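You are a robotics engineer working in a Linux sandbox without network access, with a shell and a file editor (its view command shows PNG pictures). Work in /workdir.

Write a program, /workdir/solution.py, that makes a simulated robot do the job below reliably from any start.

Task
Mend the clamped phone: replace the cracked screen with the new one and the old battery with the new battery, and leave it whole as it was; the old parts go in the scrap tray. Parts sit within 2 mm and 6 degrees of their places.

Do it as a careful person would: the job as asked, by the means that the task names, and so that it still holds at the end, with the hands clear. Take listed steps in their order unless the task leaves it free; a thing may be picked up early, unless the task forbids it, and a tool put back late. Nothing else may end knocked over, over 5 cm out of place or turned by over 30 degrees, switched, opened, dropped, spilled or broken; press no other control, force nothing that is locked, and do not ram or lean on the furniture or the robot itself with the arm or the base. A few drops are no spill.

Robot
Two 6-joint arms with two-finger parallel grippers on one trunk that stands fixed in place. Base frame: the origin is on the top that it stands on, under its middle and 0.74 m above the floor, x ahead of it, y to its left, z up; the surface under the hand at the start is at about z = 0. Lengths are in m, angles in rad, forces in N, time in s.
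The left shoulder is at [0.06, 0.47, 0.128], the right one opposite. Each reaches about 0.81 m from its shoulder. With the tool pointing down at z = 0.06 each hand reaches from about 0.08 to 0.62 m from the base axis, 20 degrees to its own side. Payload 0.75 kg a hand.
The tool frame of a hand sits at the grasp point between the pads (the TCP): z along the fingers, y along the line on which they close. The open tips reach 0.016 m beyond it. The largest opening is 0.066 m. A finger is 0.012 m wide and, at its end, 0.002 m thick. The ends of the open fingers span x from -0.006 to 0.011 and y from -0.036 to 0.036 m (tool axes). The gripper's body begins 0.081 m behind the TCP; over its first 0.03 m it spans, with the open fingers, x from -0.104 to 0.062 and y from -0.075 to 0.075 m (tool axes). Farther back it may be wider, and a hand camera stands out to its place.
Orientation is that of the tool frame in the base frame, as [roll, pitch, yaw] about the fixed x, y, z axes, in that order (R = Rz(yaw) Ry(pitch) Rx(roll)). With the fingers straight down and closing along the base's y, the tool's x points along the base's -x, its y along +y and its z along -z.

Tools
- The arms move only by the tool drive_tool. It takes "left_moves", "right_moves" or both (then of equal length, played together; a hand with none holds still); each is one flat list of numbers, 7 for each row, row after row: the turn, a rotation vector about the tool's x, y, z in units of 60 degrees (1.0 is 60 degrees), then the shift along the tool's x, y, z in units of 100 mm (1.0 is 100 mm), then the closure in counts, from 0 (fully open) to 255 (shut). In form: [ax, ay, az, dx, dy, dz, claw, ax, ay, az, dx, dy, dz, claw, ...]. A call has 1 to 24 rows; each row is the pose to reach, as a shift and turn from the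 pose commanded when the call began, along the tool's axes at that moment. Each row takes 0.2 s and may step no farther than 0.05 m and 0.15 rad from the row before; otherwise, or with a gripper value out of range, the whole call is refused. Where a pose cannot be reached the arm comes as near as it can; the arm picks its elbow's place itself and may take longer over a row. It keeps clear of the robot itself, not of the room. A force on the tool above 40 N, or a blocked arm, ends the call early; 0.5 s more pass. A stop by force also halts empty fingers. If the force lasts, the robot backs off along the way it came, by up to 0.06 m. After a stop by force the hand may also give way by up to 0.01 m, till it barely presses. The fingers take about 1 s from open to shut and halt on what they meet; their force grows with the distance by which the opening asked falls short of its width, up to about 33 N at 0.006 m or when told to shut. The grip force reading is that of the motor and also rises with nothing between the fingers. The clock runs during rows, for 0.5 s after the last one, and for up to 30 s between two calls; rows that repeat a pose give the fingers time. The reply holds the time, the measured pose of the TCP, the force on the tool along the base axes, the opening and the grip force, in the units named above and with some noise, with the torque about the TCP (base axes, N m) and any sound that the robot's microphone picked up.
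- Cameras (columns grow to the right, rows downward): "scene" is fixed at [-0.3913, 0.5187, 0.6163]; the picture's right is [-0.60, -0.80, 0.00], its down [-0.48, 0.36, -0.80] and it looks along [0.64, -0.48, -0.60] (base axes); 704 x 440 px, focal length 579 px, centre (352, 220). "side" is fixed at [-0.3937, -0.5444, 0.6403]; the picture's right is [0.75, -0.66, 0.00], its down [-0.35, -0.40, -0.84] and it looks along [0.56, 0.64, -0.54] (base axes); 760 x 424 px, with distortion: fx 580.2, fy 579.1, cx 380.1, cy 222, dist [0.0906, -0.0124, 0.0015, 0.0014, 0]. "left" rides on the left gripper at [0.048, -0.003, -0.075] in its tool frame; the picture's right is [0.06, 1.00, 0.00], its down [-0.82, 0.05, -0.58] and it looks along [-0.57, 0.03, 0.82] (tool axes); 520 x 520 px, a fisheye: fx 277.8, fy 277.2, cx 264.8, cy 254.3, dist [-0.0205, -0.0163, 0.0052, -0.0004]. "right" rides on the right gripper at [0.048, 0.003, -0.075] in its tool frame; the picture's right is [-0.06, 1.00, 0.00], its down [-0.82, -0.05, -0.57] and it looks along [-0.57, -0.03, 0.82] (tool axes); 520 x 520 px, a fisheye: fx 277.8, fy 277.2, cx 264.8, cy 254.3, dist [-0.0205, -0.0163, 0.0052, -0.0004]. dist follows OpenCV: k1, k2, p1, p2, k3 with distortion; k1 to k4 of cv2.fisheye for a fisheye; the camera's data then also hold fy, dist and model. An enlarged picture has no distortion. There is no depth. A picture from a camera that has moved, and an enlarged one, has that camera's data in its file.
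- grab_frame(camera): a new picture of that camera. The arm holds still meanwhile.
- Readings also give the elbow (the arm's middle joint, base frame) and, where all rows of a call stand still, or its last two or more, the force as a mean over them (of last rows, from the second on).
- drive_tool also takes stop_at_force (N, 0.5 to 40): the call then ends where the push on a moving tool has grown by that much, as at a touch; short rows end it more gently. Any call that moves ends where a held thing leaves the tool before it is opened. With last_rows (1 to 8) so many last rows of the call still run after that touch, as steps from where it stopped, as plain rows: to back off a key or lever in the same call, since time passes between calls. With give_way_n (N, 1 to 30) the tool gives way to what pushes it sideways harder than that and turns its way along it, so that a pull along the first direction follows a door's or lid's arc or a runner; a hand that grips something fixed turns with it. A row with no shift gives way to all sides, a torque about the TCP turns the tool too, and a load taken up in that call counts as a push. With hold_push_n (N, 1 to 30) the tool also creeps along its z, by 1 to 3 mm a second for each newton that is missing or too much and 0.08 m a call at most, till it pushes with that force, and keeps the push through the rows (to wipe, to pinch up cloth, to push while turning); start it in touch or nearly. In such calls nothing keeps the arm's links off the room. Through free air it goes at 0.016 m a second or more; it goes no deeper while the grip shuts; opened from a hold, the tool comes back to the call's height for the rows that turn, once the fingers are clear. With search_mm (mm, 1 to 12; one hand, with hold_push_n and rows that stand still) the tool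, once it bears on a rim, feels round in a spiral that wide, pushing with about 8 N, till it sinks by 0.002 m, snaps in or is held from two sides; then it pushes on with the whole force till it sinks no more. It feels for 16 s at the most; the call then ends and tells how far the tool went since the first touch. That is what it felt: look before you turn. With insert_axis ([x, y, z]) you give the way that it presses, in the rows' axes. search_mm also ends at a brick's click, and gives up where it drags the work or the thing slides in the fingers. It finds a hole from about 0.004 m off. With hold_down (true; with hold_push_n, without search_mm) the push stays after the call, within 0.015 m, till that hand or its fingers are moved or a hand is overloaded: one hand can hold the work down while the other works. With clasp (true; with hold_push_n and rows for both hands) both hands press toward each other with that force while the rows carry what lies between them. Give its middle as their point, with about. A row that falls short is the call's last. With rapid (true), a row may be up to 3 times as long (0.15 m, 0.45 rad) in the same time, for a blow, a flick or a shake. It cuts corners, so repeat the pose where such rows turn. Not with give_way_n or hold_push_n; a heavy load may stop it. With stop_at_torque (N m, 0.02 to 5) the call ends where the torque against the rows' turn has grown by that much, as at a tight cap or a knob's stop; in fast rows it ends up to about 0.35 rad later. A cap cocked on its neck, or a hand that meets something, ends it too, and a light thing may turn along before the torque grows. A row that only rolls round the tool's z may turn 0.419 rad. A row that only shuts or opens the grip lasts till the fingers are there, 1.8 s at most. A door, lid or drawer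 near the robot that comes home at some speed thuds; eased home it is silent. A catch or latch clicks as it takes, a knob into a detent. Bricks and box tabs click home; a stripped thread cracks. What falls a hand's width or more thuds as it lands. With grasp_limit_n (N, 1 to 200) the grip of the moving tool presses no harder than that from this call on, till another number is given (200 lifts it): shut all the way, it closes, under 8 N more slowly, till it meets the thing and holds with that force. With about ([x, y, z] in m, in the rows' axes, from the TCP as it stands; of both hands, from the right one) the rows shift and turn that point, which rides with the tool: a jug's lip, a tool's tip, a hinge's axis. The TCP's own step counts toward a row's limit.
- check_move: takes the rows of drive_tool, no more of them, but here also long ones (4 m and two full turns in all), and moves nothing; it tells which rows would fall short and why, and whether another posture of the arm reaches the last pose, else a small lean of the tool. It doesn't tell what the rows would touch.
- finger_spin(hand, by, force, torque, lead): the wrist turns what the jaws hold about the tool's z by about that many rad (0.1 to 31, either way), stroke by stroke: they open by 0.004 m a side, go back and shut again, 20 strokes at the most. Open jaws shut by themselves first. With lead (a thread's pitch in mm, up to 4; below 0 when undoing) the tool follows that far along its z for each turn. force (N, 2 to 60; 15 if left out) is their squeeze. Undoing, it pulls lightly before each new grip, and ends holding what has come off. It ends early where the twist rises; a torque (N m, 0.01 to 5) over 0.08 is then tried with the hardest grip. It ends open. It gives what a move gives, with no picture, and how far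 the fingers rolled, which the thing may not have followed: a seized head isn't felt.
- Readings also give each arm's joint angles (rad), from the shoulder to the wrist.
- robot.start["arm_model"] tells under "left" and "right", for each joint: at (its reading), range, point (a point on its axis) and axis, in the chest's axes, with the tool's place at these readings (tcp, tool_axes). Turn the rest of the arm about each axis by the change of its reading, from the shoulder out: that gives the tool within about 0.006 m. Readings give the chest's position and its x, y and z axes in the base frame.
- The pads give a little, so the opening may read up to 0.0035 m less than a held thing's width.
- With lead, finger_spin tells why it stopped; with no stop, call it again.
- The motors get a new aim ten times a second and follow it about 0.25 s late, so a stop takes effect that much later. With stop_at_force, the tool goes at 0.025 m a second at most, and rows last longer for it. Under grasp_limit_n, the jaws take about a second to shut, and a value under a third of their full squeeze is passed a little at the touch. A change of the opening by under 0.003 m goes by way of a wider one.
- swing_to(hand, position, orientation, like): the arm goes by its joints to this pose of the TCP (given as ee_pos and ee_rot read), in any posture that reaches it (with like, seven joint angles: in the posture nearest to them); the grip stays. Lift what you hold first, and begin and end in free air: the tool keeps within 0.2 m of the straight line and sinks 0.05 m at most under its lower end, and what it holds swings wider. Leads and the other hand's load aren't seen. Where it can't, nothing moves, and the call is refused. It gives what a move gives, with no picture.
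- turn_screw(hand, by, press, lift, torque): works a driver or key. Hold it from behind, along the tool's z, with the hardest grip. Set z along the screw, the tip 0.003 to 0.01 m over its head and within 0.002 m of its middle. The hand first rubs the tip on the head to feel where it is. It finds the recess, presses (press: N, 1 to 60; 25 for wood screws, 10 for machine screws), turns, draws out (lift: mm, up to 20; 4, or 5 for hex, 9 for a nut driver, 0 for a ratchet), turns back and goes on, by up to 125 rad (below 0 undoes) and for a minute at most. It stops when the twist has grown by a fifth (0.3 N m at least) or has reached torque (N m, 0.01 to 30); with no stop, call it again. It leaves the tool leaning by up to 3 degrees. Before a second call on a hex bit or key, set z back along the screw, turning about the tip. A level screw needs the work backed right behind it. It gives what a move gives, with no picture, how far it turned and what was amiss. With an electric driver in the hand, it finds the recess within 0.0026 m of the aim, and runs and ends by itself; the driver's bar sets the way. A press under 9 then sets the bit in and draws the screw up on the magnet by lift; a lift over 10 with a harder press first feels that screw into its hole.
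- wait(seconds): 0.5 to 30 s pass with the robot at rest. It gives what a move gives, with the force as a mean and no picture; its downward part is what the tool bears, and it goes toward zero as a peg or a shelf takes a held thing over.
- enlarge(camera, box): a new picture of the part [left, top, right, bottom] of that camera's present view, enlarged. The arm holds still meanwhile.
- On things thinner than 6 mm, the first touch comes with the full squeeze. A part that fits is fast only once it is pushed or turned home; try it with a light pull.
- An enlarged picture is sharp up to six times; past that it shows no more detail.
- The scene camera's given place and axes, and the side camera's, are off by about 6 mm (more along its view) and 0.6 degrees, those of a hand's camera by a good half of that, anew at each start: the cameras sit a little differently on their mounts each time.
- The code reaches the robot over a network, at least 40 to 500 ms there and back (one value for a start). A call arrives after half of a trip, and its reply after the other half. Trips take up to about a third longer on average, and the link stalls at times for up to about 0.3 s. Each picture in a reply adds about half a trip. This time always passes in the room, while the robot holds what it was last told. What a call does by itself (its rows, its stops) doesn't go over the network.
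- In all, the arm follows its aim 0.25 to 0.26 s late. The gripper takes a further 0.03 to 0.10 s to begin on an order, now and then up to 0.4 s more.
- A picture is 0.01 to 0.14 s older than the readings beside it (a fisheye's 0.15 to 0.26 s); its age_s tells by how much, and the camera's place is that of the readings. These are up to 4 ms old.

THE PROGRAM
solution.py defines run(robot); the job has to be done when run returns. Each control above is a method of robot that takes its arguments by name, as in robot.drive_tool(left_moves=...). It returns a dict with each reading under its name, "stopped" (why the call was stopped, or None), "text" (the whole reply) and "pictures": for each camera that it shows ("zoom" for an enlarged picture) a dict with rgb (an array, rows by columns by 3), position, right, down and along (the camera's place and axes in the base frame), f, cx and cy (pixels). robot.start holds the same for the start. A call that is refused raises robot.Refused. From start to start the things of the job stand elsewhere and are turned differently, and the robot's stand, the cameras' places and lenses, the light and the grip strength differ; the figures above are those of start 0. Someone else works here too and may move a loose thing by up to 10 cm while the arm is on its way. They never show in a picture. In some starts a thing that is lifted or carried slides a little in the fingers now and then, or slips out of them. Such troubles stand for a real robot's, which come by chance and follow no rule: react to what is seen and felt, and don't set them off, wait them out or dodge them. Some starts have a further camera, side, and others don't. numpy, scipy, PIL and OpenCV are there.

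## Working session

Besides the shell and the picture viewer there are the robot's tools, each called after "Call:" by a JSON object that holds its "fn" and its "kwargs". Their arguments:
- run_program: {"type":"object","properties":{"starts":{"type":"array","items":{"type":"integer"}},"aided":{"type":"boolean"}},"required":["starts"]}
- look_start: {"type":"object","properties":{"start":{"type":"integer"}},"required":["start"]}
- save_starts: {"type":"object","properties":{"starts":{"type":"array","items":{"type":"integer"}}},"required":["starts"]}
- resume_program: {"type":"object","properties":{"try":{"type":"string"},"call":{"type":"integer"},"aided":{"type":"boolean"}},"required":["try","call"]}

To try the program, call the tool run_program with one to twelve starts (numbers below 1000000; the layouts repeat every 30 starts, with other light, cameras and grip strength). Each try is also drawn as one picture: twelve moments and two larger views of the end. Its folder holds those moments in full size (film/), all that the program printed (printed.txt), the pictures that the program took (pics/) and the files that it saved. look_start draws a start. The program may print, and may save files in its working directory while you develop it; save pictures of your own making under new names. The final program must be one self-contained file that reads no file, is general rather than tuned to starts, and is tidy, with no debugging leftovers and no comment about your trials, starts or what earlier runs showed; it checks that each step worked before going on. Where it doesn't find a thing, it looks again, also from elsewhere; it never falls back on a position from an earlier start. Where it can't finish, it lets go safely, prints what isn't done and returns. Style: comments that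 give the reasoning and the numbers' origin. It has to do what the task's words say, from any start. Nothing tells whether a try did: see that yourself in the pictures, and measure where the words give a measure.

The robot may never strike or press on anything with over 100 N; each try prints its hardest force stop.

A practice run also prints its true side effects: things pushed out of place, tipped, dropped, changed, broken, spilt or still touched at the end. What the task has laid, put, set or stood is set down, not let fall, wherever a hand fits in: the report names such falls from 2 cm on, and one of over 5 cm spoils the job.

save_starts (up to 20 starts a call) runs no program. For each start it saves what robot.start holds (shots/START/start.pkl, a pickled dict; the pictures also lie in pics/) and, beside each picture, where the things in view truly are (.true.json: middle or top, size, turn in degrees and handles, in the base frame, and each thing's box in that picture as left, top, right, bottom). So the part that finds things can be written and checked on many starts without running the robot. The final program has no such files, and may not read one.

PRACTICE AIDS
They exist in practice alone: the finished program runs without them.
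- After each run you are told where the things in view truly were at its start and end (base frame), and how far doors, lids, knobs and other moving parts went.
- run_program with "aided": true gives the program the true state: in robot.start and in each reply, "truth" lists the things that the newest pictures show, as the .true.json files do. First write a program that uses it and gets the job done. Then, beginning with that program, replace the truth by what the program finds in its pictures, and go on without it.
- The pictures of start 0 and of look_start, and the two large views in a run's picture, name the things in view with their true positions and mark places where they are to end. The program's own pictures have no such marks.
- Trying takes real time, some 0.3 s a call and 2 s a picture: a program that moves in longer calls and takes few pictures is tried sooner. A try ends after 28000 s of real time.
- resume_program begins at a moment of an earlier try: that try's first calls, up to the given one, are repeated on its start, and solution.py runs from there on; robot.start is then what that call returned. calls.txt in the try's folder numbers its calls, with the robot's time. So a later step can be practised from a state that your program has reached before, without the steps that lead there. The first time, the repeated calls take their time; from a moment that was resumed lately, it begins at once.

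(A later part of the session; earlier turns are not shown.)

```bash
cd /workdir && cat runs/018_start0/dev.txt | head -60; cat runs/018_start0/printed.txt | tail -30; wc -l src/*.py dev/hooks.py
```

```text
[  0   0.0] ==== STEP 0 find the phone
[  5   4.0]   fingers right True [ 43.9   5.1 -96.1]
[  6   4.0]   fingers left True [ 42.8  -2.  -89.8]
[  8   8.0]   glide left [280. 340. 180.] j6 0.52 [0.23 0.1  0.29] [0.1 0.1 0.3]
[ 10  10.4]   glide right [280. -90. 200.] j6 1.04 [ 1.37 -0.71 -0.09] [-0.  -0.1 -0.2]
[ 11  10.4]    search clamp          0.99 (array([234. ,  -3.5,  -0.5]), np.float64(3.8), np.float64(2.1)) None
[ 13  13.8]   glide right [269. -73. 110.] j6 1.07 [-0.17 -1.41 -1.01] [-0.1  0.1 -0.2]
[ 14  13.8]    search clamp          1.00 (array([237.6,  -1.3,  -1.9]), np.float64(3.7), np.float64(1.8)) None
[ 14  13.8] !!!! TROUBLE a place is out of the arm's reach
[ 14  13.8] CRASH Traceback (most recent call last):
  File "solution.py", line 1237, in run
    try: (OPT.get('main') or _run)(spy)
         ~~~~~~~~~~~~~~~~~~~~~~~~~^^^^^
  File "solution.py", line 1140, in run
    step()
    ~~~~^^
  File "solution.py", line 1225, in go
    try: step()
         ~~~~^^
  File "solution.py", line 927, in survey
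    self.square_up(self.right)
    ~~~~~~~~~~~~~~^^^^^^^^^^^^
  File "solution.py", line 948, in square_up
    pose = self.clamp_from(hand, aside)
  File "solution.py", line 934, in clamp_from
    self.travel(hand, pose_of((*self.clamp.pose[:2, 3] + (35, aside), 110), OUTWARD))
    ~~~~~~~~~~~^^^^^^^^^^^^^^^^^^^^^^^^^^^^^^^^^^^^^^^^^^^^^^^^^^^^^^^^^^^^^^^^^^^^^^
  File "solution.py", line 837, in travel
    self.cruise(hand, goal)
    ~~~~~~~~~~~^^^^^^^^^^^^
  File "solution.py", line 847, in cruise
    rolls = hand.joints[5], hand.joints_for(goal)[5]
                            ~~~~~~~~~~~~~~~^^^^^^
  File "solution.py", line 642, in joints_for
    joints = self.chain.backward(pose, self.joints + self.errors) - self.errors
             ~~~~~~~~~~~~~~~~~~~^^^^^^^^^^^^^^^^^^^^^^^^^^^^^^^^^
  File "solution.py", line 610, in backward
    raise Trouble("a place is out of the arm's reach")
<run_path>.Trouble: a place is out of the arm's reach

[ 14  13.8] END cpu 1
14 !!!! TROUBLE a place is out of the arm's reach
CRASH Trouble("a place is out of the arm's reach") ['go', 'survey', 'square_up', 'clamp_from', 'travel', 'cruise', 'joints_for', 'backward']
14 END cpu 1
  106 src/1_geometry.py
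  212 src/2_shapes.py
  248 src/3_vision.py
  220 src/4_hand.py
  356 src/5_job.py
   99 dev/hooks.py
 1241 total
```

```bash
cd /workdir && cat src/1_geometry.py src/2_shapes.py
```

```text
"""Mend the clamped phone.

The cracked screen goes to the scrap tray, the coil plate and the connector bracket are parked on the
empty parts board, the old battery goes to the tray, and then the new battery, the bracket, the coil
and the new screen go in, in the leaflet's order; the last three are pressed till they click.

The arms' readings are off by millimetres and degrees, but they are true over short moves. So each
hand steers by its own camera: it sees the fingers, the part and the clamp in the same picture, and
only the last small step is made on the readings.

Lengths are in mm and angles in rad, except where they go to or come from the robot.
Poses are 4 x 4 matrices.
"""
import cv2
import numpy as np
from scipy.spatial.transform import Rotation

UP = np.array([0.0, 0.0, 1.0])


class Trouble(Exception):
    """A step did not work; the text says what was seen or felt."""


# ---------------------------------------------------------------------------------------- geometry

def turn(vector):
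    return Rotation.from_rotvec(vector).as_matrix()


def turn_vector(rotation):
    return Rotation.from_matrix(rotation).as_rotvec()


def rotation_from(axes):
    """The exact rotation nearest to three rounded axes."""
    return Rotation.from_matrix(np.transpose(axes)).as_matrix()


def pose_of(place=(0, 0, 0), rotation=np.eye(3)):
    pose = np.eye(4)
    pose[:3, :3], pose[:3, 3] = rotation, place
    return pose


def inverse(pose):
    return pose_of(-pose[:3, :3].T @ pose[:3, 3], pose[:3, :3].T)


def carry(pose, points):
    """Points given in the pose's frame, in the frame that the pose itself is given in."""
    return np.asarray(points, float) @ pose[:3, :3].T + pose[:3, 3]


def nudged(pose, change):
    """The pose after a shift (first three) and a turn (last three) in its own axes."""
    return pose @ pose_of(change[:3], turn(change[3:]))


def raised(pose, height):
    return pose_of(height * UP) @ pose


def at_height(pose, height):
    return raised(pose, height - pose[2, 3])


def offset(pose, reference):
    """Shift and turn from the reference to the pose, in the reference's axes."""
    between = inverse(reference) @ pose
    return np.r_[between[:3, 3], turn_vector(between[:3, :3])]


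def heading(pose):
    return np.arctan2(pose[1, 0], pose[0, 0])


def tilt(pose):
    return np.arccos(min(1.0, abs(pose[2, 2])))


def half_turned(pose):
    return pose @ np.diag([-1.0, -1.0, 1.0, 1.0])


def facing(pose, reference):
    """The pose or its half turn, whichever faces more like the reference."""
    return pose if pose[:3, 0] @ reference[:3, 0] >= 0 else half_turned(pose)


def apart(pose, other):
    """The distance over the bench."""
    return np.linalg.norm((pose - other)[:2, 3])


def level(pose):
    return pose_of(pose[:3, 3], turn(heading(pose) * UP))


def pointing_down(yaw):
    """The tool's axes with the fingers straight down and the camera's side toward this yaw."""
    return turn(yaw * UP) @ np.diag([1.0, -1.0, -1.0])


def unit(vectors):
    return vectors / (np.linalg.norm(vectors, axis=-1, keepdims=True) + 1e-12)


# ------------------------------------------------------------------------------------------ shapes
# A thing is known by its edges. An edge's tone is the way the colour (red, green, blue) changes from
# the shape to its surround; only the sign is relied on, since light and colour cast differ.

DARK = np.array([1, 1, 1]) / 3
LIGHT = -DARK
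ORANGE = np.array([-0.7, 0, 0.7])
BLUE = -ORANGE
GREEN = np.array([0.5, -1, 0.5])
RED = np.array([-0.7, 0.7, 0])
SHINY = np.zeros(3)  # bare metal is darker or lighter than its surround by what it mirrors


class Slab:
    """An upright box with rounded corners; without a tone it only hides what is behind it.

    sides names the edges that show well: x and y the low ones, X and Y the high ones. With solid,
    a wall that faces the camera has the top's colour, so the edge that is seen is its foot.
    A telling slab sets its thing apart from others of the same outline.
    """

    def __init__(self, x, y, z, tone=None, corner=0.0, sides="xXyY", gap=2.5, solid=False,
                 bevel=0.0, telling=False):
        self.low, self.high = np.transpose([x, y, z]).astype(float)
        self.tone, self.solid, self.bevel, self.telling = tone, solid, bevel, telling
        points, normals = [], []
        margin = max(corner, 0.8)
        for side in sides:
            axis, end = "xy".index(side.lower()), int(side.isupper())
            first, last = (y, x)[axis][0] + margin, (y, x)[axis][1] - margin
            if last - first > 0.2:
                for along in np.linspace(first, last, max(4, round((last - first) / gap))):
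                    points.append((x[end], along) if axis == 0 else (along, y[end]))
                    normals.append(np.eye(2)[axis] * (2 * end - 1))
        if corner > 1:
            count = 4 * max(2, round(corner * np.pi / 2 / gap))
            for angle in (np.arange(count) + 0.5) * 2 * np.pi / count:
                out = np.array([np.cos(angle), np.sin(angle)])
                points.append(np.where(out > 0, self.high[:2] - corner, self.low[:2] + corner) + corner * out)
                normals.append(out)
        self.points = np.c_[points, np.full(len(points), self.high[2])]
        self.normals = np.c_[normals, np.zeros(len(points))]

    def outline(self, eye):
        """Points on the outline as seen from the eye, and the outline's direction at each."""
        points = self.points - self.bevel * (self.normals + UP)
        if self.solid:
            facing = np.sum((eye - points) * self.normals, axis=1) > 0
            points[facing, 2] = self.low[2] + self.bevel
        along = np.cross(UP, self.normals)
        return points + self.bevel * unit(np.cross(along, eye - points)), along

    def distance(self, points):
        """How far the nearest of the points is outside the box; below zero if it is inside."""
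        return np.maximum(self.low - points, points - self.high).max(axis=1).min()

    def hides(self, eye, points):
        """Which points have this box, grown by the blur of its edges, between them and the eye."""
        if self.high[2] == self.low[2]:
            return np.zeros(len(points), bool)
        rays = points - eye + 1e-9
        grown = np.array([0.6, 0.6, 0])
        one, other = (self.low - grown - eye) / rays, (self.high + grown - eye) / rays
        enter, leave = np.minimum(one, other).max(axis=1), np.maximum(one, other).min(axis=1)
        return (enter < leave) & (enter < 1 - 0.7 / np.linalg.norm(rays, axis=1))


class Stroke:
    """A straight edge; as the camera sees it, its shape lies to the left of the way it runs."""

    telling = False

    def __init__(self, start, end, shares):
        self.tone = DARK
        self.points = start + shares[:, None] * (end - start)
        self.along = np.tile(unit(end - start), (len(shares), 1))

    def outline(self, eye):
        return self.points, self.along

    def hides(self, eye, points):
        return np.zeros(len(points), bool)


def disk(x, radius, tone, gap):
    return Slab((x - radius, x + radius), (-radius, radius), (0, 0), tone, radius, gap=gap, telling=True)


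class Thing:
    """A rigid thing: its shapes, half of its width and length, and where it is believed to be.

    top is the usual height of its frame above the bench when it lies about.
    """

    def __init__(self, name, shapes, half, top, symmetric=False):
        self.name, self.shapes, self.half, self.top, self.symmetric = name, shapes, np.array(half), top, symmetric
        self.pose = None

    def corners(self, margin=0.0):
        """Where the corners of the top are, moved outward by the margin."""
        return carry(self.pose, [(x, y, 0) for x in (-1, 1) for y in (-1, 1)] * np.r_[self.half + margin, 0])


class Part(Thing):
    """A flat part, gripped across its width. Its frame is at the middle of its top.

    seat is that frame's place in the clamp's frame, and hover how far above it the part is clear of
    its guides. bite is how far the fingertips reach down its sides: about 1 mm short of its underside,
    so that the part lands before they do.
    """

    def __init__(self, name, shapes, half, thickness, bite, seat, hover, clicks=True, symmetric=False):
        super().__init__(name, shapes, half, thickness + 4, symmetric)
        self.thickness, self.bite, self.seat, self.hover, self.clicks = thickness, bite, pose_of(seat), hover, clicks
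        self.opening = min(FULL_OPENING, 2 * half[0] + 6)  # the phone's rim leaves no room for more


# The things' measures were taken from enlarged pictures, fitted over many views to about 0.1 mm.
# In every frame x runs across the phone, y toward its circuit board and z up.

def clamp_shapes():
    """The clamp and the phone's body; the frame is on the bench under the phone's middle."""
    return [
        Slab((-39.9, 39.9), (-98, 98), (0, 6), DARK, gap=4, solid=True, bevel=1),  # foot plate
        Slab((-19.85, 19.85), (67.2, 78.8), (6, 22.7), ORANGE, 0.5, "xXY", 1.5, bevel=0.6, telling=True),  # jaws
        Slab((-19.85, 19.85), (-78.8, -67.2), (6, 22.7), ORANGE, 0.5, "xXy", 1.5, bevel=0.6, telling=True),
        Slab((-8, 8), (-100, -80), (6, 23)),  # the clamp's knob
        Slab((-30, 30), (-66, 66), (6, 21)),  # the body and its rim
        Slab((28.5, 30), (-66, 66), (21, 25)), Slab((-30, -28.5), (-66, 66), (21, 25)),
        Slab((-30, 30), (64.5, 66), (21, 26)), Slab((-30, 30), (-66, -64.5), (21, 26)),
    ]


def inside_shapes():
    """What is fixed inside the phone."""
    return [
        Slab((23.05, 26.4), (-49, 27), (21.1, 21.1), ORANGE, sides="xX", gap=3),  # flat cable
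        Slab((-26.4, 26.4), (28, 64), (21.1, 22.7), DARK, sides="y", solid=True),  # circuit board
        Slab((-23.8, -8.1), (47.1, 60.8), (22.7, 24.2), LIGHT, gap=1.5),  # its shield
        Slab((-26.5, 26.5), (-64, -50.8), (21.1, 23.6), DARK, sides="Y", solid=True),  # speaker box
        Slab((-4.3, 4.3), (-64, -55.2), (24.8, 24.8), LIGHT, sides="xXY", gap=1),  # charging port
    ]


def screen(name, sticker):
    """The new screen has a green sticker at the end that goes over the circuit board."""
    shapes = [Slab((-29.8, 29.8), (-66, 66), (-5.5, 0), DARK, 6.7, gap=3, solid=True, bevel=0.3)]
    if sticker:
        shapes.append(Slab((-8, 8), (53, 62), (0, 0), GREEN, gap=1.5, telling=True))
    return Part(name, shapes, (29.8, 66), 5.2, 3.7, (0, 0, 29.2), 5.5, symmetric=not sticker)


def battery(name, tone):
    cell = Slab((-17, 17), (-36, 36), (-4.2, 0), tone, 2.3, gap=2, bevel=0.2)
    tab = Slab((-4.45, 4.45), (36, 48.9), (-0.8, -0.3), ORANGE, sides="xXY", gap=1.2, telling=True)
    return Part(name, [cell, tab], (17, 36), 4.2, 3.1, (0, -11, 25.3), 3, clicks=False)


def coil():
    plate = Slab((-21.3, 21.3), (-27, 27), (-4, 0), DARK, 0.8, gap=2)
    winding = [disk(0, 17.85, ORANGE, 2.5), disk(0, 6.45, BLUE, 2)]
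    return Part("coil plate", [plate, *winding], (21.3, 27), 4, 3.0, (0, -11, 26.9), 2, symmetric=True)


def bracket():
    plate = Slab((-14.8, 14.8), (-6.85, 6.85), (-4, 0), SHINY, gap=1.5)
    holes = [disk(x, 1.25, DARK, 0.6) for x in (-11, 11)]
    return Part("bracket", [plate, *holes], (14.8, 6.85), 4, 2.9, (0, 35, 26.7), 2, symmetric=True)


def tray():
    """The frame is at the middle of the rim."""
    return Thing("scrap tray", [Slab((-75, 75), (-90, 90), (-20, 0), RED, 12, gap=5)], (75, 90), 24, True)


def board():
    """The frame is at the middle of the top."""
    top = Slab((-50, 50), (-125, 125), (-5, 0), LIGHT, 6, gap=5)
    return Thing("parts board", [top], (50, 125), 5, True)


# The tip frame has the tool's axes and lies midway between the ends of the fingertips.
TCP_TO_TIP = pose_of((4.3, 0, 16))
FULL_OPENING = 66.0
# A finger's outline as the hand's camera sees it, in the tip frame with y from the pad's face:
# the near root, the two corners of the tip and the far root.
FINGER = np.array([(12.91, 20.66, -42), (5.18, -0.07, 0.04), (-5.1, -0.26, -0.43), (-21.59, 4.44, -45)])
# The ends of the gripper's rail, its camera and its rear mount, from the robot's description.
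GRIPPER_BODY = np.array([(x, y * side, -97) for x, y in ((58, 12), (35, 75), (-28, 75), (-108, 22)) for side in (1, -1)])


def finger_backs(opening):
    """Points on the fingers' outer corners; from its 2 x 10 mm end a finger widens as FINGER does."""
    return np.array([(x, side * (opening / 2 + 2 + 0.45 * h), -h)
                     for h in range(0, 25, 3) for x in (5.2 + 0.18 * h, -5.1 - 0.37 * h) for side in (1, -1)])


def finger_corners(opening, side):
    return (FINGER + (0, opening / 2, 0)) * (1, side, 1)


def fingers(opening):
    strokes = []
    for side in (1, -1):
        corners = finger_corners(opening, side)
        for k, (first, last, count) in enumerate(((0, 0.93, 14), (0.2, 0.8, 8), (0.04, 1, 16))):
            shares = np.linspace(first, last, count)
            start, end = corners[k], corners[k + 1]
            strokes.append(Stroke(start, end, shares) if side > 0 else Stroke(end, start, 1 - shares))
    return Thing("fingers", strokes, (0, 0), 0)
```

```bash
cd /workdir && cat src/3_vision.py
```

```text
# ------------------------------------------------------------------------------------------ vision

def camera_pose(picture):
    """The camera's pose as the arm's readings give it."""
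    axes = [picture["right"], picture["down"], picture["along"]]
    return pose_of(1000 * np.array(picture["position"]), rotation_from(axes))


class View:
    """A picture from a hand's camera, whole (a fisheye) or enlarged, and that camera's pose."""

    def __init__(self, picture, pose):
        self.pose = pose
        self.fisheye = picture["dist"] if picture.get("model") == "fisheye" else None
        self.focal = np.array([picture["f"], picture.get("fy", picture["f"])])
        # The given centre counts from a pixel's corner; these shifts make both kinds of picture agree.
        self.centre = np.array([picture["cx"], picture["cy"]]) - (0.3 if self.fisheye is None else 0.65)
        rgb = picture["rgb"].astype(np.float32) / 255
        self.soft = cv2.GaussianBlur(rgb, (0, 0), 0.8)
        self.light = rgb ** 2.2
        self.clear = np.zeros(rgb.shape[:2], np.uint8)
        self.clear[4:-4, 4:-4] = 1
        if self.fisheye is not None:
            rows, columns = np.indices(self.clear.shape)
            self.clear[np.hypot(columns - self.centre[0], rows - self.centre[1]) > 282] = 0  # the lens's rim

    def project(self, points):
        local = carry(inverse(self.pose), points)
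        if self.fisheye is None:
            return local[..., :2] / np.maximum(local[..., 2:], 1.0) * self.focal + self.centre
        angle = np.arctan2(np.linalg.norm(local[..., :2], axis=-1), local[..., 2])
        radius = angle * np.polyval([*self.fisheye[::-1], 1], angle ** 2)
        return unit(local[..., :2]) * radius[..., None] * self.focal + self.centre

    def shows(self, pixels):
        rows, columns = self.clear.shape
        pixels = np.clip(pixels, 0, (columns - 1, rows - 1)).astype(int)
        return self.clear[pixels[..., 1], pixels[..., 0]] > 0

    def blank_fingers(self, tip, opening):
        """Rule out the fingers and all of the gripper beyond them."""
        covered = np.zeros_like(self.clear)
        for side in (1, -1):
            near, first, second, far = finger_corners(opening, side)
            ring = [first, second, far + 0.6 * (far - second), far + (10, 40 * side, -30),
                    near + 0.7 * (near - first), first]
            edge = np.concatenate([np.linspace(a, b, 12) for a, b in zip(ring, ring[1:])])
            cv2.fillPoly(covered, [np.clip(self.project(carry(tip, edge)), -3000, 3000).astype(np.int32)], 1)
        rim = 2 * int(self.focal[0] / 70) + 1  # 4 fisheye pixels
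        self.clear[cv2.dilate(covered, np.ones((rim, rim), np.uint8)) > 0] = 0

    def plan(self, pose, half, cell):
        """The pose's xy plane as seen from straight above (rows along y), and where it is in sight."""
        x, y = (np.arange(-round(h / cell), round(h / cell) + 1) * cell for h in half)
        pixels = self.project(carry(pose, np.stack(np.meshgrid(x, y, [0.0]), axis=-1)[:, :, 0]))
        return sample(self.soft, pixels), self.shows(pixels)


def sample(image, pixels):
    flat = pixels.astype(np.float32).reshape(len(pixels), -1, 2)
    values = cv2.remap(image, flat, None, cv2.INTER_LINEAR, borderMode=cv2.BORDER_REPLICATE)
    return values.reshape(*pixels.shape[:-1], -1)


def toned(steps, tones):
    """How well colour steps agree with the edges' tones."""
    return np.where(tones.any(axis=-1), np.sum(steps * tones, axis=-1), np.linalg.norm(steps, axis=-1) / 1.7)


class Edges:
    """The points of a thing's edges that a view should show, if the thing is at the given pose."""

    def __init__(self, view, thing, pose, covers):
        self.view = view
        eye = carry(inverse(pose), view.pose[:3, 3])
        found = []
        for number, shape in enumerate(thing.shapes):
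            if shape.tone is None:
                continue
            points, along = shape.outline(eye)
            seen = view.shows(view.project(carry(pose, points)))
            for other in thing.shapes:
                if other is not shape:
                    seen &= ~other.hides(eye, points)
            for cover in covers:
                into = inverse(cover.pose) @ pose
                seen &= ~cover.shapes[0].hides(carry(into, eye), carry(into, points))
            count = seen.sum()
            found.append((points[seen], along[seen], np.tile(shape.tone, (count, 1)), np.full(count, number)))
        self.points, along, self.tones, self.owners = map(np.concatenate, zip(*found))
        self.pixels = view.project(carry(pose, self.points))
        self.along = unit(view.project(carry(pose, self.points + 0.1 * along)) - self.pixels)
        self.across = self.along[:, ::-1] * (-1, 1)
        self.found, self.strength = self.pixels, np.zeros(len(self.points))

    def seek(self, reach):
        """Find the picture's own edge within reach pixels across each point."""
        if not len(self.points):
            return self
        steps = np.arange(-reach - 3, reach + 3.1, 0.5)
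        strips = (self.pixels[:, None, None] + steps[:, None, None] * self.across[:, None, None]
                  + np.array([-2, 0, 2])[:, None] * self.along[:, None, None])
        colour = sample(self.view.soft, strips).mean(axis=2)
        change, steps = colour[:, 4:] - colour[:, :-4], steps[2:-2]
        fit = toned(change, self.tones[:, None])
        peak = (fit >= np.roll(fit, 1, axis=1)) & (fit > np.roll(fit, -1, axis=1)) & (abs(steps) <= reach)
        best = np.argmax(peak * np.sqrt(np.maximum(fit, 0)) * np.exp(-0.5 * (steps / reach) ** 2), axis=1)
        chosen = np.arange(len(best)), best
        # Grain makes steps of about 0.008; one of 0.04 is surely an edge.
        self.strength = peak[chosen] * np.clip((fit[chosen] - 0.008) / 0.03, 0, 1)
        # The lens blurs light, not grey values, so the edge is the centroid of the slope in linear light.
        light = sample(self.view.light, strips).mean(axis=2)
        slope = np.maximum(np.sum((light[:, 3:-1] - light[:, 1:-3]) * change[chosen][:, None], axis=2), 0)
        place = steps[best]
        for _ in range(3):
            weight = slope ** 2 * np.exp(-0.5 * ((steps - place[:, None]) / 1.3) ** 2)
            place = (weight @ steps + 1e-15 * place) / (weight.sum(axis=1) + 1e-15)
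        self.found = self.pixels + place[:, None] * self.across
        return self

    def misses(self, pose):
        return np.sum((self.view.project(carry(pose, self.points)) - self.found) * self.across, axis=1)


def fit(views, thing, pose, expected, spread, reaches, covers=()):
    """Refine the pose till the thing's edges lie on those of the pictures.

    spread (shift and turn, or all six of their parts) says how far it is likely to be from the expected
    pose; that settles what the pictures leave open. Edges that disagree with the rest lose their weight.
    """
    stiffness = np.repeat(spread, 6 // len(spread)) ** -2.0
    probes = np.diag([0.01] * 3 + [1e-4] * 3)
    for reach in reaches:
        edges = [Edges(view, thing, pose, covers).seek(reach) for view in views]
        strength = np.concatenate([e.strength for e in edges])
        for round_ in range(1, 5):
            misses, *moved = (np.concatenate([e.misses(p) for e in edges])
                              for p in [pose] + [nudged(pose, probe) for probe in probes])
            slopes = (np.transpose(moved) - misses[:, None]) / probes.diagonal()
            weight = strength / (1 + (misses / max(0.5, reach / 2 / round_)) ** 2) ** 2
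            pose = nudged(pose, -np.linalg.solve(slopes.T @ (slopes * weight[:, None]) + np.diag(stiffness),
                                                 slopes.T @ (weight * misses) + stiffness * offset(pose, expected)))
    return pose


def agreement(views, thing, pose, covers=()):
    """The share of the thing's edges that the pictures bear out; no more than that of a telling shape."""
    edges = [Edges(view, thing, pose, covers).seek(2) for view in views]
    good = np.concatenate([(abs(e.misses(pose)) < 1.2) & (e.strength > 0.2) for e in edges])
    owners = np.concatenate([e.owners for e in edges])
    if len(good) < 25:
        return 0.0
    shares = [good[owners == k].mean() + 0.2 for k, shape in enumerate(thing.shapes)
              if shape.telling and np.sum(owners == k) >= 8]
    return min([good.mean()] + shares)


def slide(view, thing, pose, span, covers=()):
    """Shift the pose in its own plane, by up to span, to where the edges agree best."""
    edges = Edges(view, thing, pose, covers)
    if len(edges.points) < 10:
        return pose
    soft = cv2.GaussianBlur(view.soft, (0, 0), 1.6)
    steps = np.linspace(-span, span, 25)
    shifts = np.stack(np.meshgrid(steps, steps, [0.0]), axis=-1).reshape(-1, 3)
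    pixels = view.project(carry(pose, edges.points + shifts[:, None]))
    change = sample(soft, pixels + 1.5 * edges.across) - sample(soft, pixels - 1.5 * edges.across)
    score = np.mean(np.tanh(toned(change, edges.tones) / 0.06) * view.shows(pixels), axis=1)
    return pose @ pose_of(shifts[np.argmax(score)])


def follow(views, thing, expected, spread, covers=()):
    """The thing's pose near the expected one, and its agreement. The first view is the fisheye's.

    A fit can lock on to a neighbouring edge, so it starts both as expected and from the best shift.
    """
    results = []
    for pose in (expected, slide(views[0], thing, expected, 3 * max(spread), covers)):
        pose = fit(views[:1], thing, pose, expected, spread, (7, 5, 3, 2), covers)
        if len(views) > 1:
            pose = fit(views, thing, pose, expected, spread, (6, 4, 3, 2), covers)
        results.append((pose, agreement(views, thing, pose, covers)))
    return max(results, key=lambda result: result[1])


def edge_votes(view, place, cells, cell, tone):
    """For 24 directions, how much each cell of a level square looks like an edge that faces that way."""
    plan, seen = view.plan(pose_of(place), [cells * cell] * 2, cell)
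    plan = cv2.GaussianBlur(plan, (0, 0), 1.1)
    by_x, by_y = cv2.Sobel(plan, -1, 1, 0, scale=0.35), cv2.Sobel(plan, -1, 0, 1, scale=0.35)
    seen = cv2.erode(seen.astype(np.uint8), np.ones((3, 3), np.uint8))
    return [np.tanh(toned(by_x * np.cos(a) + by_y * np.sin(a), tone) / 0.05).astype(np.float32) * seen
            for a in np.arange(24) * np.pi / 12]


def outline_scores(view, thing, place, radius):
    """Try the thing's top outlines, lying level, at every spot and yaw within radius of the place.

    Gives each spot's best score and yaw, and the distance between spots.
    """
    cell = np.clip(max(thing.half) / 22, 0.8, 4.5)
    shapes = [shape for shape in thing.shapes if shape.tone is not None]
    extent = max(np.linalg.norm(shape.points[:, :2], axis=1).max() for shape in shapes)
    inner, border = round(radius / cell), int(extent / cell) + 1
    votes = [edge_votes(view, place + shape.high[2] * UP, inner + border, cell, shape.tone) for shape in shapes]
    size = 2 * inner + 1
    best, best_yaw = np.full((size, size), -np.inf), np.zeros((size, size))
    for yaw in np.arange(0, np.pi if thing.symmetric else 2 * np.pi, 1.5 * cell / extent):
        score = np.zeros((size, size), np.float32)
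        for shape, maps in zip(shapes, votes):
            stride = max(1, len(shape.points) // 30)
            points = np.round(shape.points[::stride] @ turn(yaw * UP).T / cell).astype(int) + border
            facing = np.arctan2(shape.normals[::stride, 1], shape.normals[::stride, 0]) + yaw
            for (x, y, _), k in zip(points, np.round(facing * 12 / np.pi).astype(int) % 24):
                score += maps[k][y:y + size, x:x + size] / len(points)
        best_yaw[score > best] = yaw
        best = np.maximum(best, score)
    return best, best_yaw, cell


def search(view, thing, place, radius, covers=()):
    """The thing's likeliest pose within radius of the place (x, y) in this view, and its agreement."""
    place = np.array([place[0], place[1], thing.top])
    scores, yaws, cell = outline_scores(view, thing, place, radius)
    best = None, 0.0
    for _ in range(16):
        row, column = np.unravel_index(np.argmax(scores), scores.shape)
        scores[max(0, row - 7):row + 8, max(0, column - 7):column + 8] = -np.inf
        spot = (np.array([column, row]) - len(scores) // 2) * cell
        guess = pose_of(place + np.r_[spot, 0], turn(yaws[row, column] * UP))
        pose = fit([view], thing, guess, guess, (8.0, 0.06), (7, 5, 4, 3, 2), covers)
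        score = agreement([view], thing, pose, covers)
        # The leaflet's pictures of the parts fit only at a wrong height or slant, and a thing that
        # is mostly out of sight can't be told from others.
        if (score > best[1] and abs(pose[2, 3] - thing.top) < 30 and tilt(pose) < 0.3
                and in_sight(view, thing, pose) > 0.45):
            best = pose, score
        if best[1] > 0.9 or np.isinf(scores).all():
            break
    return best


def in_sight(view, thing, pose):
    """The share that is in the picture of the least visible of the thing's outline and telling shapes."""
    shapes = [shape for k, shape in enumerate(thing.shapes) if shape.telling or k == 0]
    return min(view.shows(view.project(carry(pose, shape.points))).mean() for shape in shapes)
```

```bash
cd /workdir && cat src/4_hand.py
```

```text
# -------------------------------------------------------------------------------------------- arms
# The joints are waist, shoulder, elbow, forearm, wrist and roll. Each is a spring toward its command:
# it sags under the arm's weight, and stops short by its friction on whichever side it comes from.
# The figures were measured by moving each joint to and fro with the tool pointing down.

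TURNING = [0, 1, 3, 4, 5, 6]  # their places among the seven readings
STIFFNESS = np.array([43, 265, 227, 10.4, 37, 10.4])  # N m / rad
SAG = np.array([[0, 4.3, -9, 0.7, -0.9, 0.4], [0, -52, 0, 0, 0, 0]]) / 1000  # rad, and rad per m of reach
FRICTION = np.array([[4.7, -2.7, 8.3, 2.4, 2.4, 4.6], [0, 33, 0, 0, 0, 0]]) / 1000
LEAST_STEP = np.array([0.5, 0.5, 0.7, 1.5, 1.5, 3]) / 1000  # about 0.25 mm at the tips; finer ones fail


class Chain:
    """An arm's links, from the robot's own model of them, ending in the tip frame."""

    def __init__(self, start, side):
        model = {key: np.array(value, float) for key, value in start["arm_model"][side].items()}
        chest = pose_of(1000 * np.array(start["chest position"]), rotation_from(start["chest axes"]))
        self.zero, self.limits = model["at"][TURNING], model["range"][TURNING]
        self.points = carry(chest, 1000 * model["point"][TURNING])
        self.axes = unit(model["axis"][TURNING] @ chest[:3, :3].T)
        self.tip = chest @ pose_of(1000 * model["tcp"], rotation_from(model["tool_axes"])) @ TCP_TO_TIP

    def forward(self, joints):
        """The tip's pose, and its shift and turn per rad of each joint."""
        pose, axes, points = np.eye(4), [], []
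        for axis, point, rotation in zip(self.axes, self.points, turn(self.axes * (joints - self.zero)[:, None])):
            axes.append(pose[:3, :3] @ axis)
            points.append(carry(pose, point))
            pose = pose @ pose_of(point - rotation @ point, rotation)
        pose = pose @ self.tip
        return pose, np.vstack([np.cross(axes, pose[:3, 3] - points).T, np.transpose(axes)])

    def backward(self, pose, joints):
        """The joint angles, near the given ones, that put the tip at the pose."""
        for _ in range(40):
            now, slopes = self.forward(joints)
            step = np.linalg.solve(slopes, np.r_[(pose - now)[:3, 3], turn_vector(pose[:3, :3] @ now[:3, :3].T)])
            if abs(step).max() < 1e-6:
                return joints + step
            joints = joints + step * min(1, 0.3 / abs(step).max())
        raise Trouble("a place is out of the arm's reach")


class Hand:
    """An arm with its gripper and camera. Poses are those of the tip frame, as they truly are."""

    def __init__(self, robot, side):
        self.robot, self.side = robot, side
        self.chain = Chain(robot.start, side)
        self.errors = np.zeros(6)  # the true joint angles minus those read
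        self.shortfall = np.zeros((3, 6))  # what each joint needs beyond FRICTION, by its way (0, 1, -1)
        self.claw, self.sounds = 0, ""
        self.part, self.hold = None, None  # what the fingers hold, and its pose in the tip frame
        self.read(robot.start)
        self.command = self.joints
        self.mount = inverse(self.tip) @ camera_pose(robot.start["pictures"][side])

    def read(self, reply):
        tcp = pose_of(1000 * np.array(reply[self.side + "_ee_pos"]),
                      Rotation.from_euler("xyz", reply[self.side + "_ee_rot"]).as_matrix())
        # The tool's pose is given more finely than the joint angles, so they are worked out from it.
        self.joints = self.chain.backward(tcp @ TCP_TO_TIP, np.array(reply[self.side + "_joint angles"])[TURNING])
        self.opening = 1000 * reply[self.side + "_opening"]
        self.sounds += str(reply.get("heard", ""))
        return reply

    @property
    def tip(self):
        return self.chain.forward(self.joints + self.errors)[0]

    def joints_for(self, pose):
        """The readings that the arm will give at this pose."""
        joints = self.chain.backward(pose, self.joints + self.errors) - self.errors
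        joints[5] = (joints[5] + np.pi) % (2 * np.pi) - np.pi
        if np.any(joints < self.chain.limits[:, 0] + 0.02) or np.any(joints > self.chain.limits[:, 1] - 0.02):
            raise Trouble("a place is beyond the range of the arm's joints")
        return joints

    def command_for(self, joints, way):
        """The command that brings each joint to rest at its angle when it moves the given way."""
        reach = np.array([1, abs(self.chain.forward(joints)[1][2, 1]) / 1000])
        return joints + reach @ SAG + way * (reach @ FRICTION) + self.shortfall[way, range(6)]

    def tcp_at(self, joints):
        return self.chain.forward(joints)[0] @ inverse(TCP_TO_TIP)

    def swing(self, command):
        """Give the joints this command outright, and let them come to rest."""
        tcp = self.tcp_at(command)
        self.read(self.robot.swing_to(
            hand=self.side, position=(tcp[:3, 3] / 1000).tolist(), like=np.insert(command, 2, 0).tolist(),
            orientation=Rotation.from_matrix(tcp[:3, :3]).as_euler("xyz").tolist()))
        self.command = command
        self.pause()

    def drive(self, commands, stride=45):
        """Go through these commands in rows of at most stride mm and 0.13 rad."""
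        rows = [self.command]
        for command in commands:
            change = offset(self.tcp_at(command), self.tcp_at(rows[-1]))
            count = int(max(np.linalg.norm(change[:3]) / stride, np.linalg.norm(change[3:]) / 0.13)) + 1
            rows.extend(np.linspace(rows[-1], command, count + 1)[1:])
        for first in range(1, len(rows), 24):
            moves = []
            for row in rows[first:first + 24]:
                change = offset(self.tcp_at(row), self.tcp_at(rows[first - 1]))
                moves += [*(change[3:] * 3 / np.pi).tolist(), *(change[:3] / 100).tolist(), self.claw]
            reply = self.read(self.robot.drive_tool(**{self.side + "_moves": moves}))
            if reply["stopped"]:
                self.relax()
                raise Trouble(reply["stopped"])
        self.command = rows[-1]

    def pause(self):
        """Wait out the arm's lag and the age of the fisheye's pictures, a quarter second each."""
        self.read(self.robot.wait(seconds=0.5))
        if self.part and self.opening < 2 * self.part.half[0] - 6:
            raise Trouble(f"the {self.part.name} has left the fingers")

    def relax(self):
        """Stay here without pushing on anything."""
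        self.swing(self.command_for(self.joints, np.zeros(6, int)))

    def step(self, goal):
        """A short move to the goal. Gives the way each joint went and by how much it fell short."""
        wanted = self.joints_for(goal)
        way = way_of(wanted - self.joints)
        self.swing(self.command_for(np.where(way, wanted, self.joints), way))
        return way, wanted - self.joints

    def is_at(self, goal, half, tolerance):
        """Whether a rectangle around the tip is within tolerance of the goal: across, along and up."""
        along, across, up, roll, pitch, yaw = abs(offset(self.tip, goal))
        misses = across + yaw * half[1], along + yaw * half[0], up + roll * half[0] + pitch * half[1]
        return np.all(np.array(misses) <= tolerance)

    def settle(self, goal, half, tolerance):
        """Step through free air till the goal is met; a step lands within about 0.5 mm."""
        for _ in range(6):
            if self.is_at(goal, half, tolerance):
                return
            way, short = self.step(goal)
            self.shortfall[way, range(6)] += 0.3 * abs(way) * np.clip(short, -0.006, 0.006)

    def touch_down(self, goal, half, tolerance):
        """Step to a goal where something may be met; the arm is so soft that 1 mm too deep is 1 N."""
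        for _ in range(3):
            self.step(goal)
            if self.is_at(goal, half, tolerance):
                return

    def glide(self, goal, stride=22):
        """Move along a straight line, stride mm a row, turning the way that the roll joint allows."""
        start, end = self.tip, self.joints_for(goal)
        yaw = self.chain.forward(self.joints)[1][5, [0, 5]] @ (end - self.joints)[[0, 5]]
        lean = turn_vector(turn(-yaw * UP) @ goal[:3, :3] @ start[:3, :3].T)
        shift = (goal - start)[:3, 3]
        count = int(max(np.linalg.norm(shift) / stride, (abs(yaw) + np.linalg.norm(lean)) / 0.1)) + 1
        joints, commands = self.joints, []
        for share in np.arange(1, count + 1) / count:
            pose = pose_of(start[:3, 3] + share * shift, turn(share * yaw * UP) @ turn(share * lean) @ start[:3, :3])
            before, joints = joints, self.chain.backward(pose, joints + self.errors) - self.errors
            commands.append(self.command_for(joints, way_of(count * (joints - before))))
        self.drive(commands)
        self.pause()

    def push(self, force):
        """Bear straight down with this force (N).

        A command straight below the tool would also push sideways, as the joints differ in stiffness;
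        so each joint's spring is wound up by just the torque that the force needs of it.
        """
        torque = -force * self.chain.forward(self.joints)[1][2] / 1000
        way = np.sign(torque).astype(int) * (0, 1, 1, 0, 0, 0)
        self.drive([self.command_for(self.joints, way) + torque / STIFFNESS], stride=4)
        self.pause()

    def open_to(self, width):
        self.claw = int(round(255 * max(0, 1 - width / FULL_OPENING)))
        self.drive([self.command] * 2)

    def snap(self):
        return self.robot.grab_frame(camera=self.side)["pictures"][self.side]

    def look(self, focus=None):
        """A whole view and, where that shows more, an enlarged one of the points in focus."""
        whole = self.snap()
        views = [View(whole, self.tip @ self.mount)]
        if focus is not None:
            pixels = views[0].project(focus)
            box = np.clip(np.r_[pixels.min(axis=0), pixels.max(axis=0)], 0, len(whole["rgb"]) - 1).astype(int)
            if 30 < min(box[2:] - box[:2]) and max(box[2:] - box[:2]) < 330:
                zoom = self.robot.enlarge(camera=self.side, box=box.tolist())["pictures"]["zoom"]
                views.append(View(zoom, views[0].pose @ inverse(camera_pose(whole)) @ camera_pose(zoom)))
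        for view in views:
            view.blank_fingers(self.tip, self.opening)
        return views

    def find_fingers(self):
        """Find how the camera sits to the open fingers, which is off by a few mm from what is given."""
        view, shape = View(self.snap(), self.tip @ self.mount), fingers(FULL_OPENING)
        starts = [slide(view, shape, self.tip @ pose_of(depth * UP), 10) for depth in (-5, 0, 5)]
        poses = [fit([view], shape, start, start, (4, 0.005), (12, 8, 6, 4, 3, 2)) for start in starts]
        scores = [agreement([view], shape, pose) for pose in poses]
        if max(scores) > 0.88:
            self.mount = inverse(poses[np.argmax(scores)]) @ view.pose
        return max(scores) > 0.88

    def correct(self, change, views):
        """Take in that the hand, with its views, is truly at change times its believed pose."""
        self.errors = self.chain.backward(change @ self.tip, self.joints + self.errors) - self.joints
        for view in views:
            view.pose = change @ view.pose


def way_of(change):
    return np.where(abs(change) > LEAST_STEP, np.sign(change), 0).astype(int)
```

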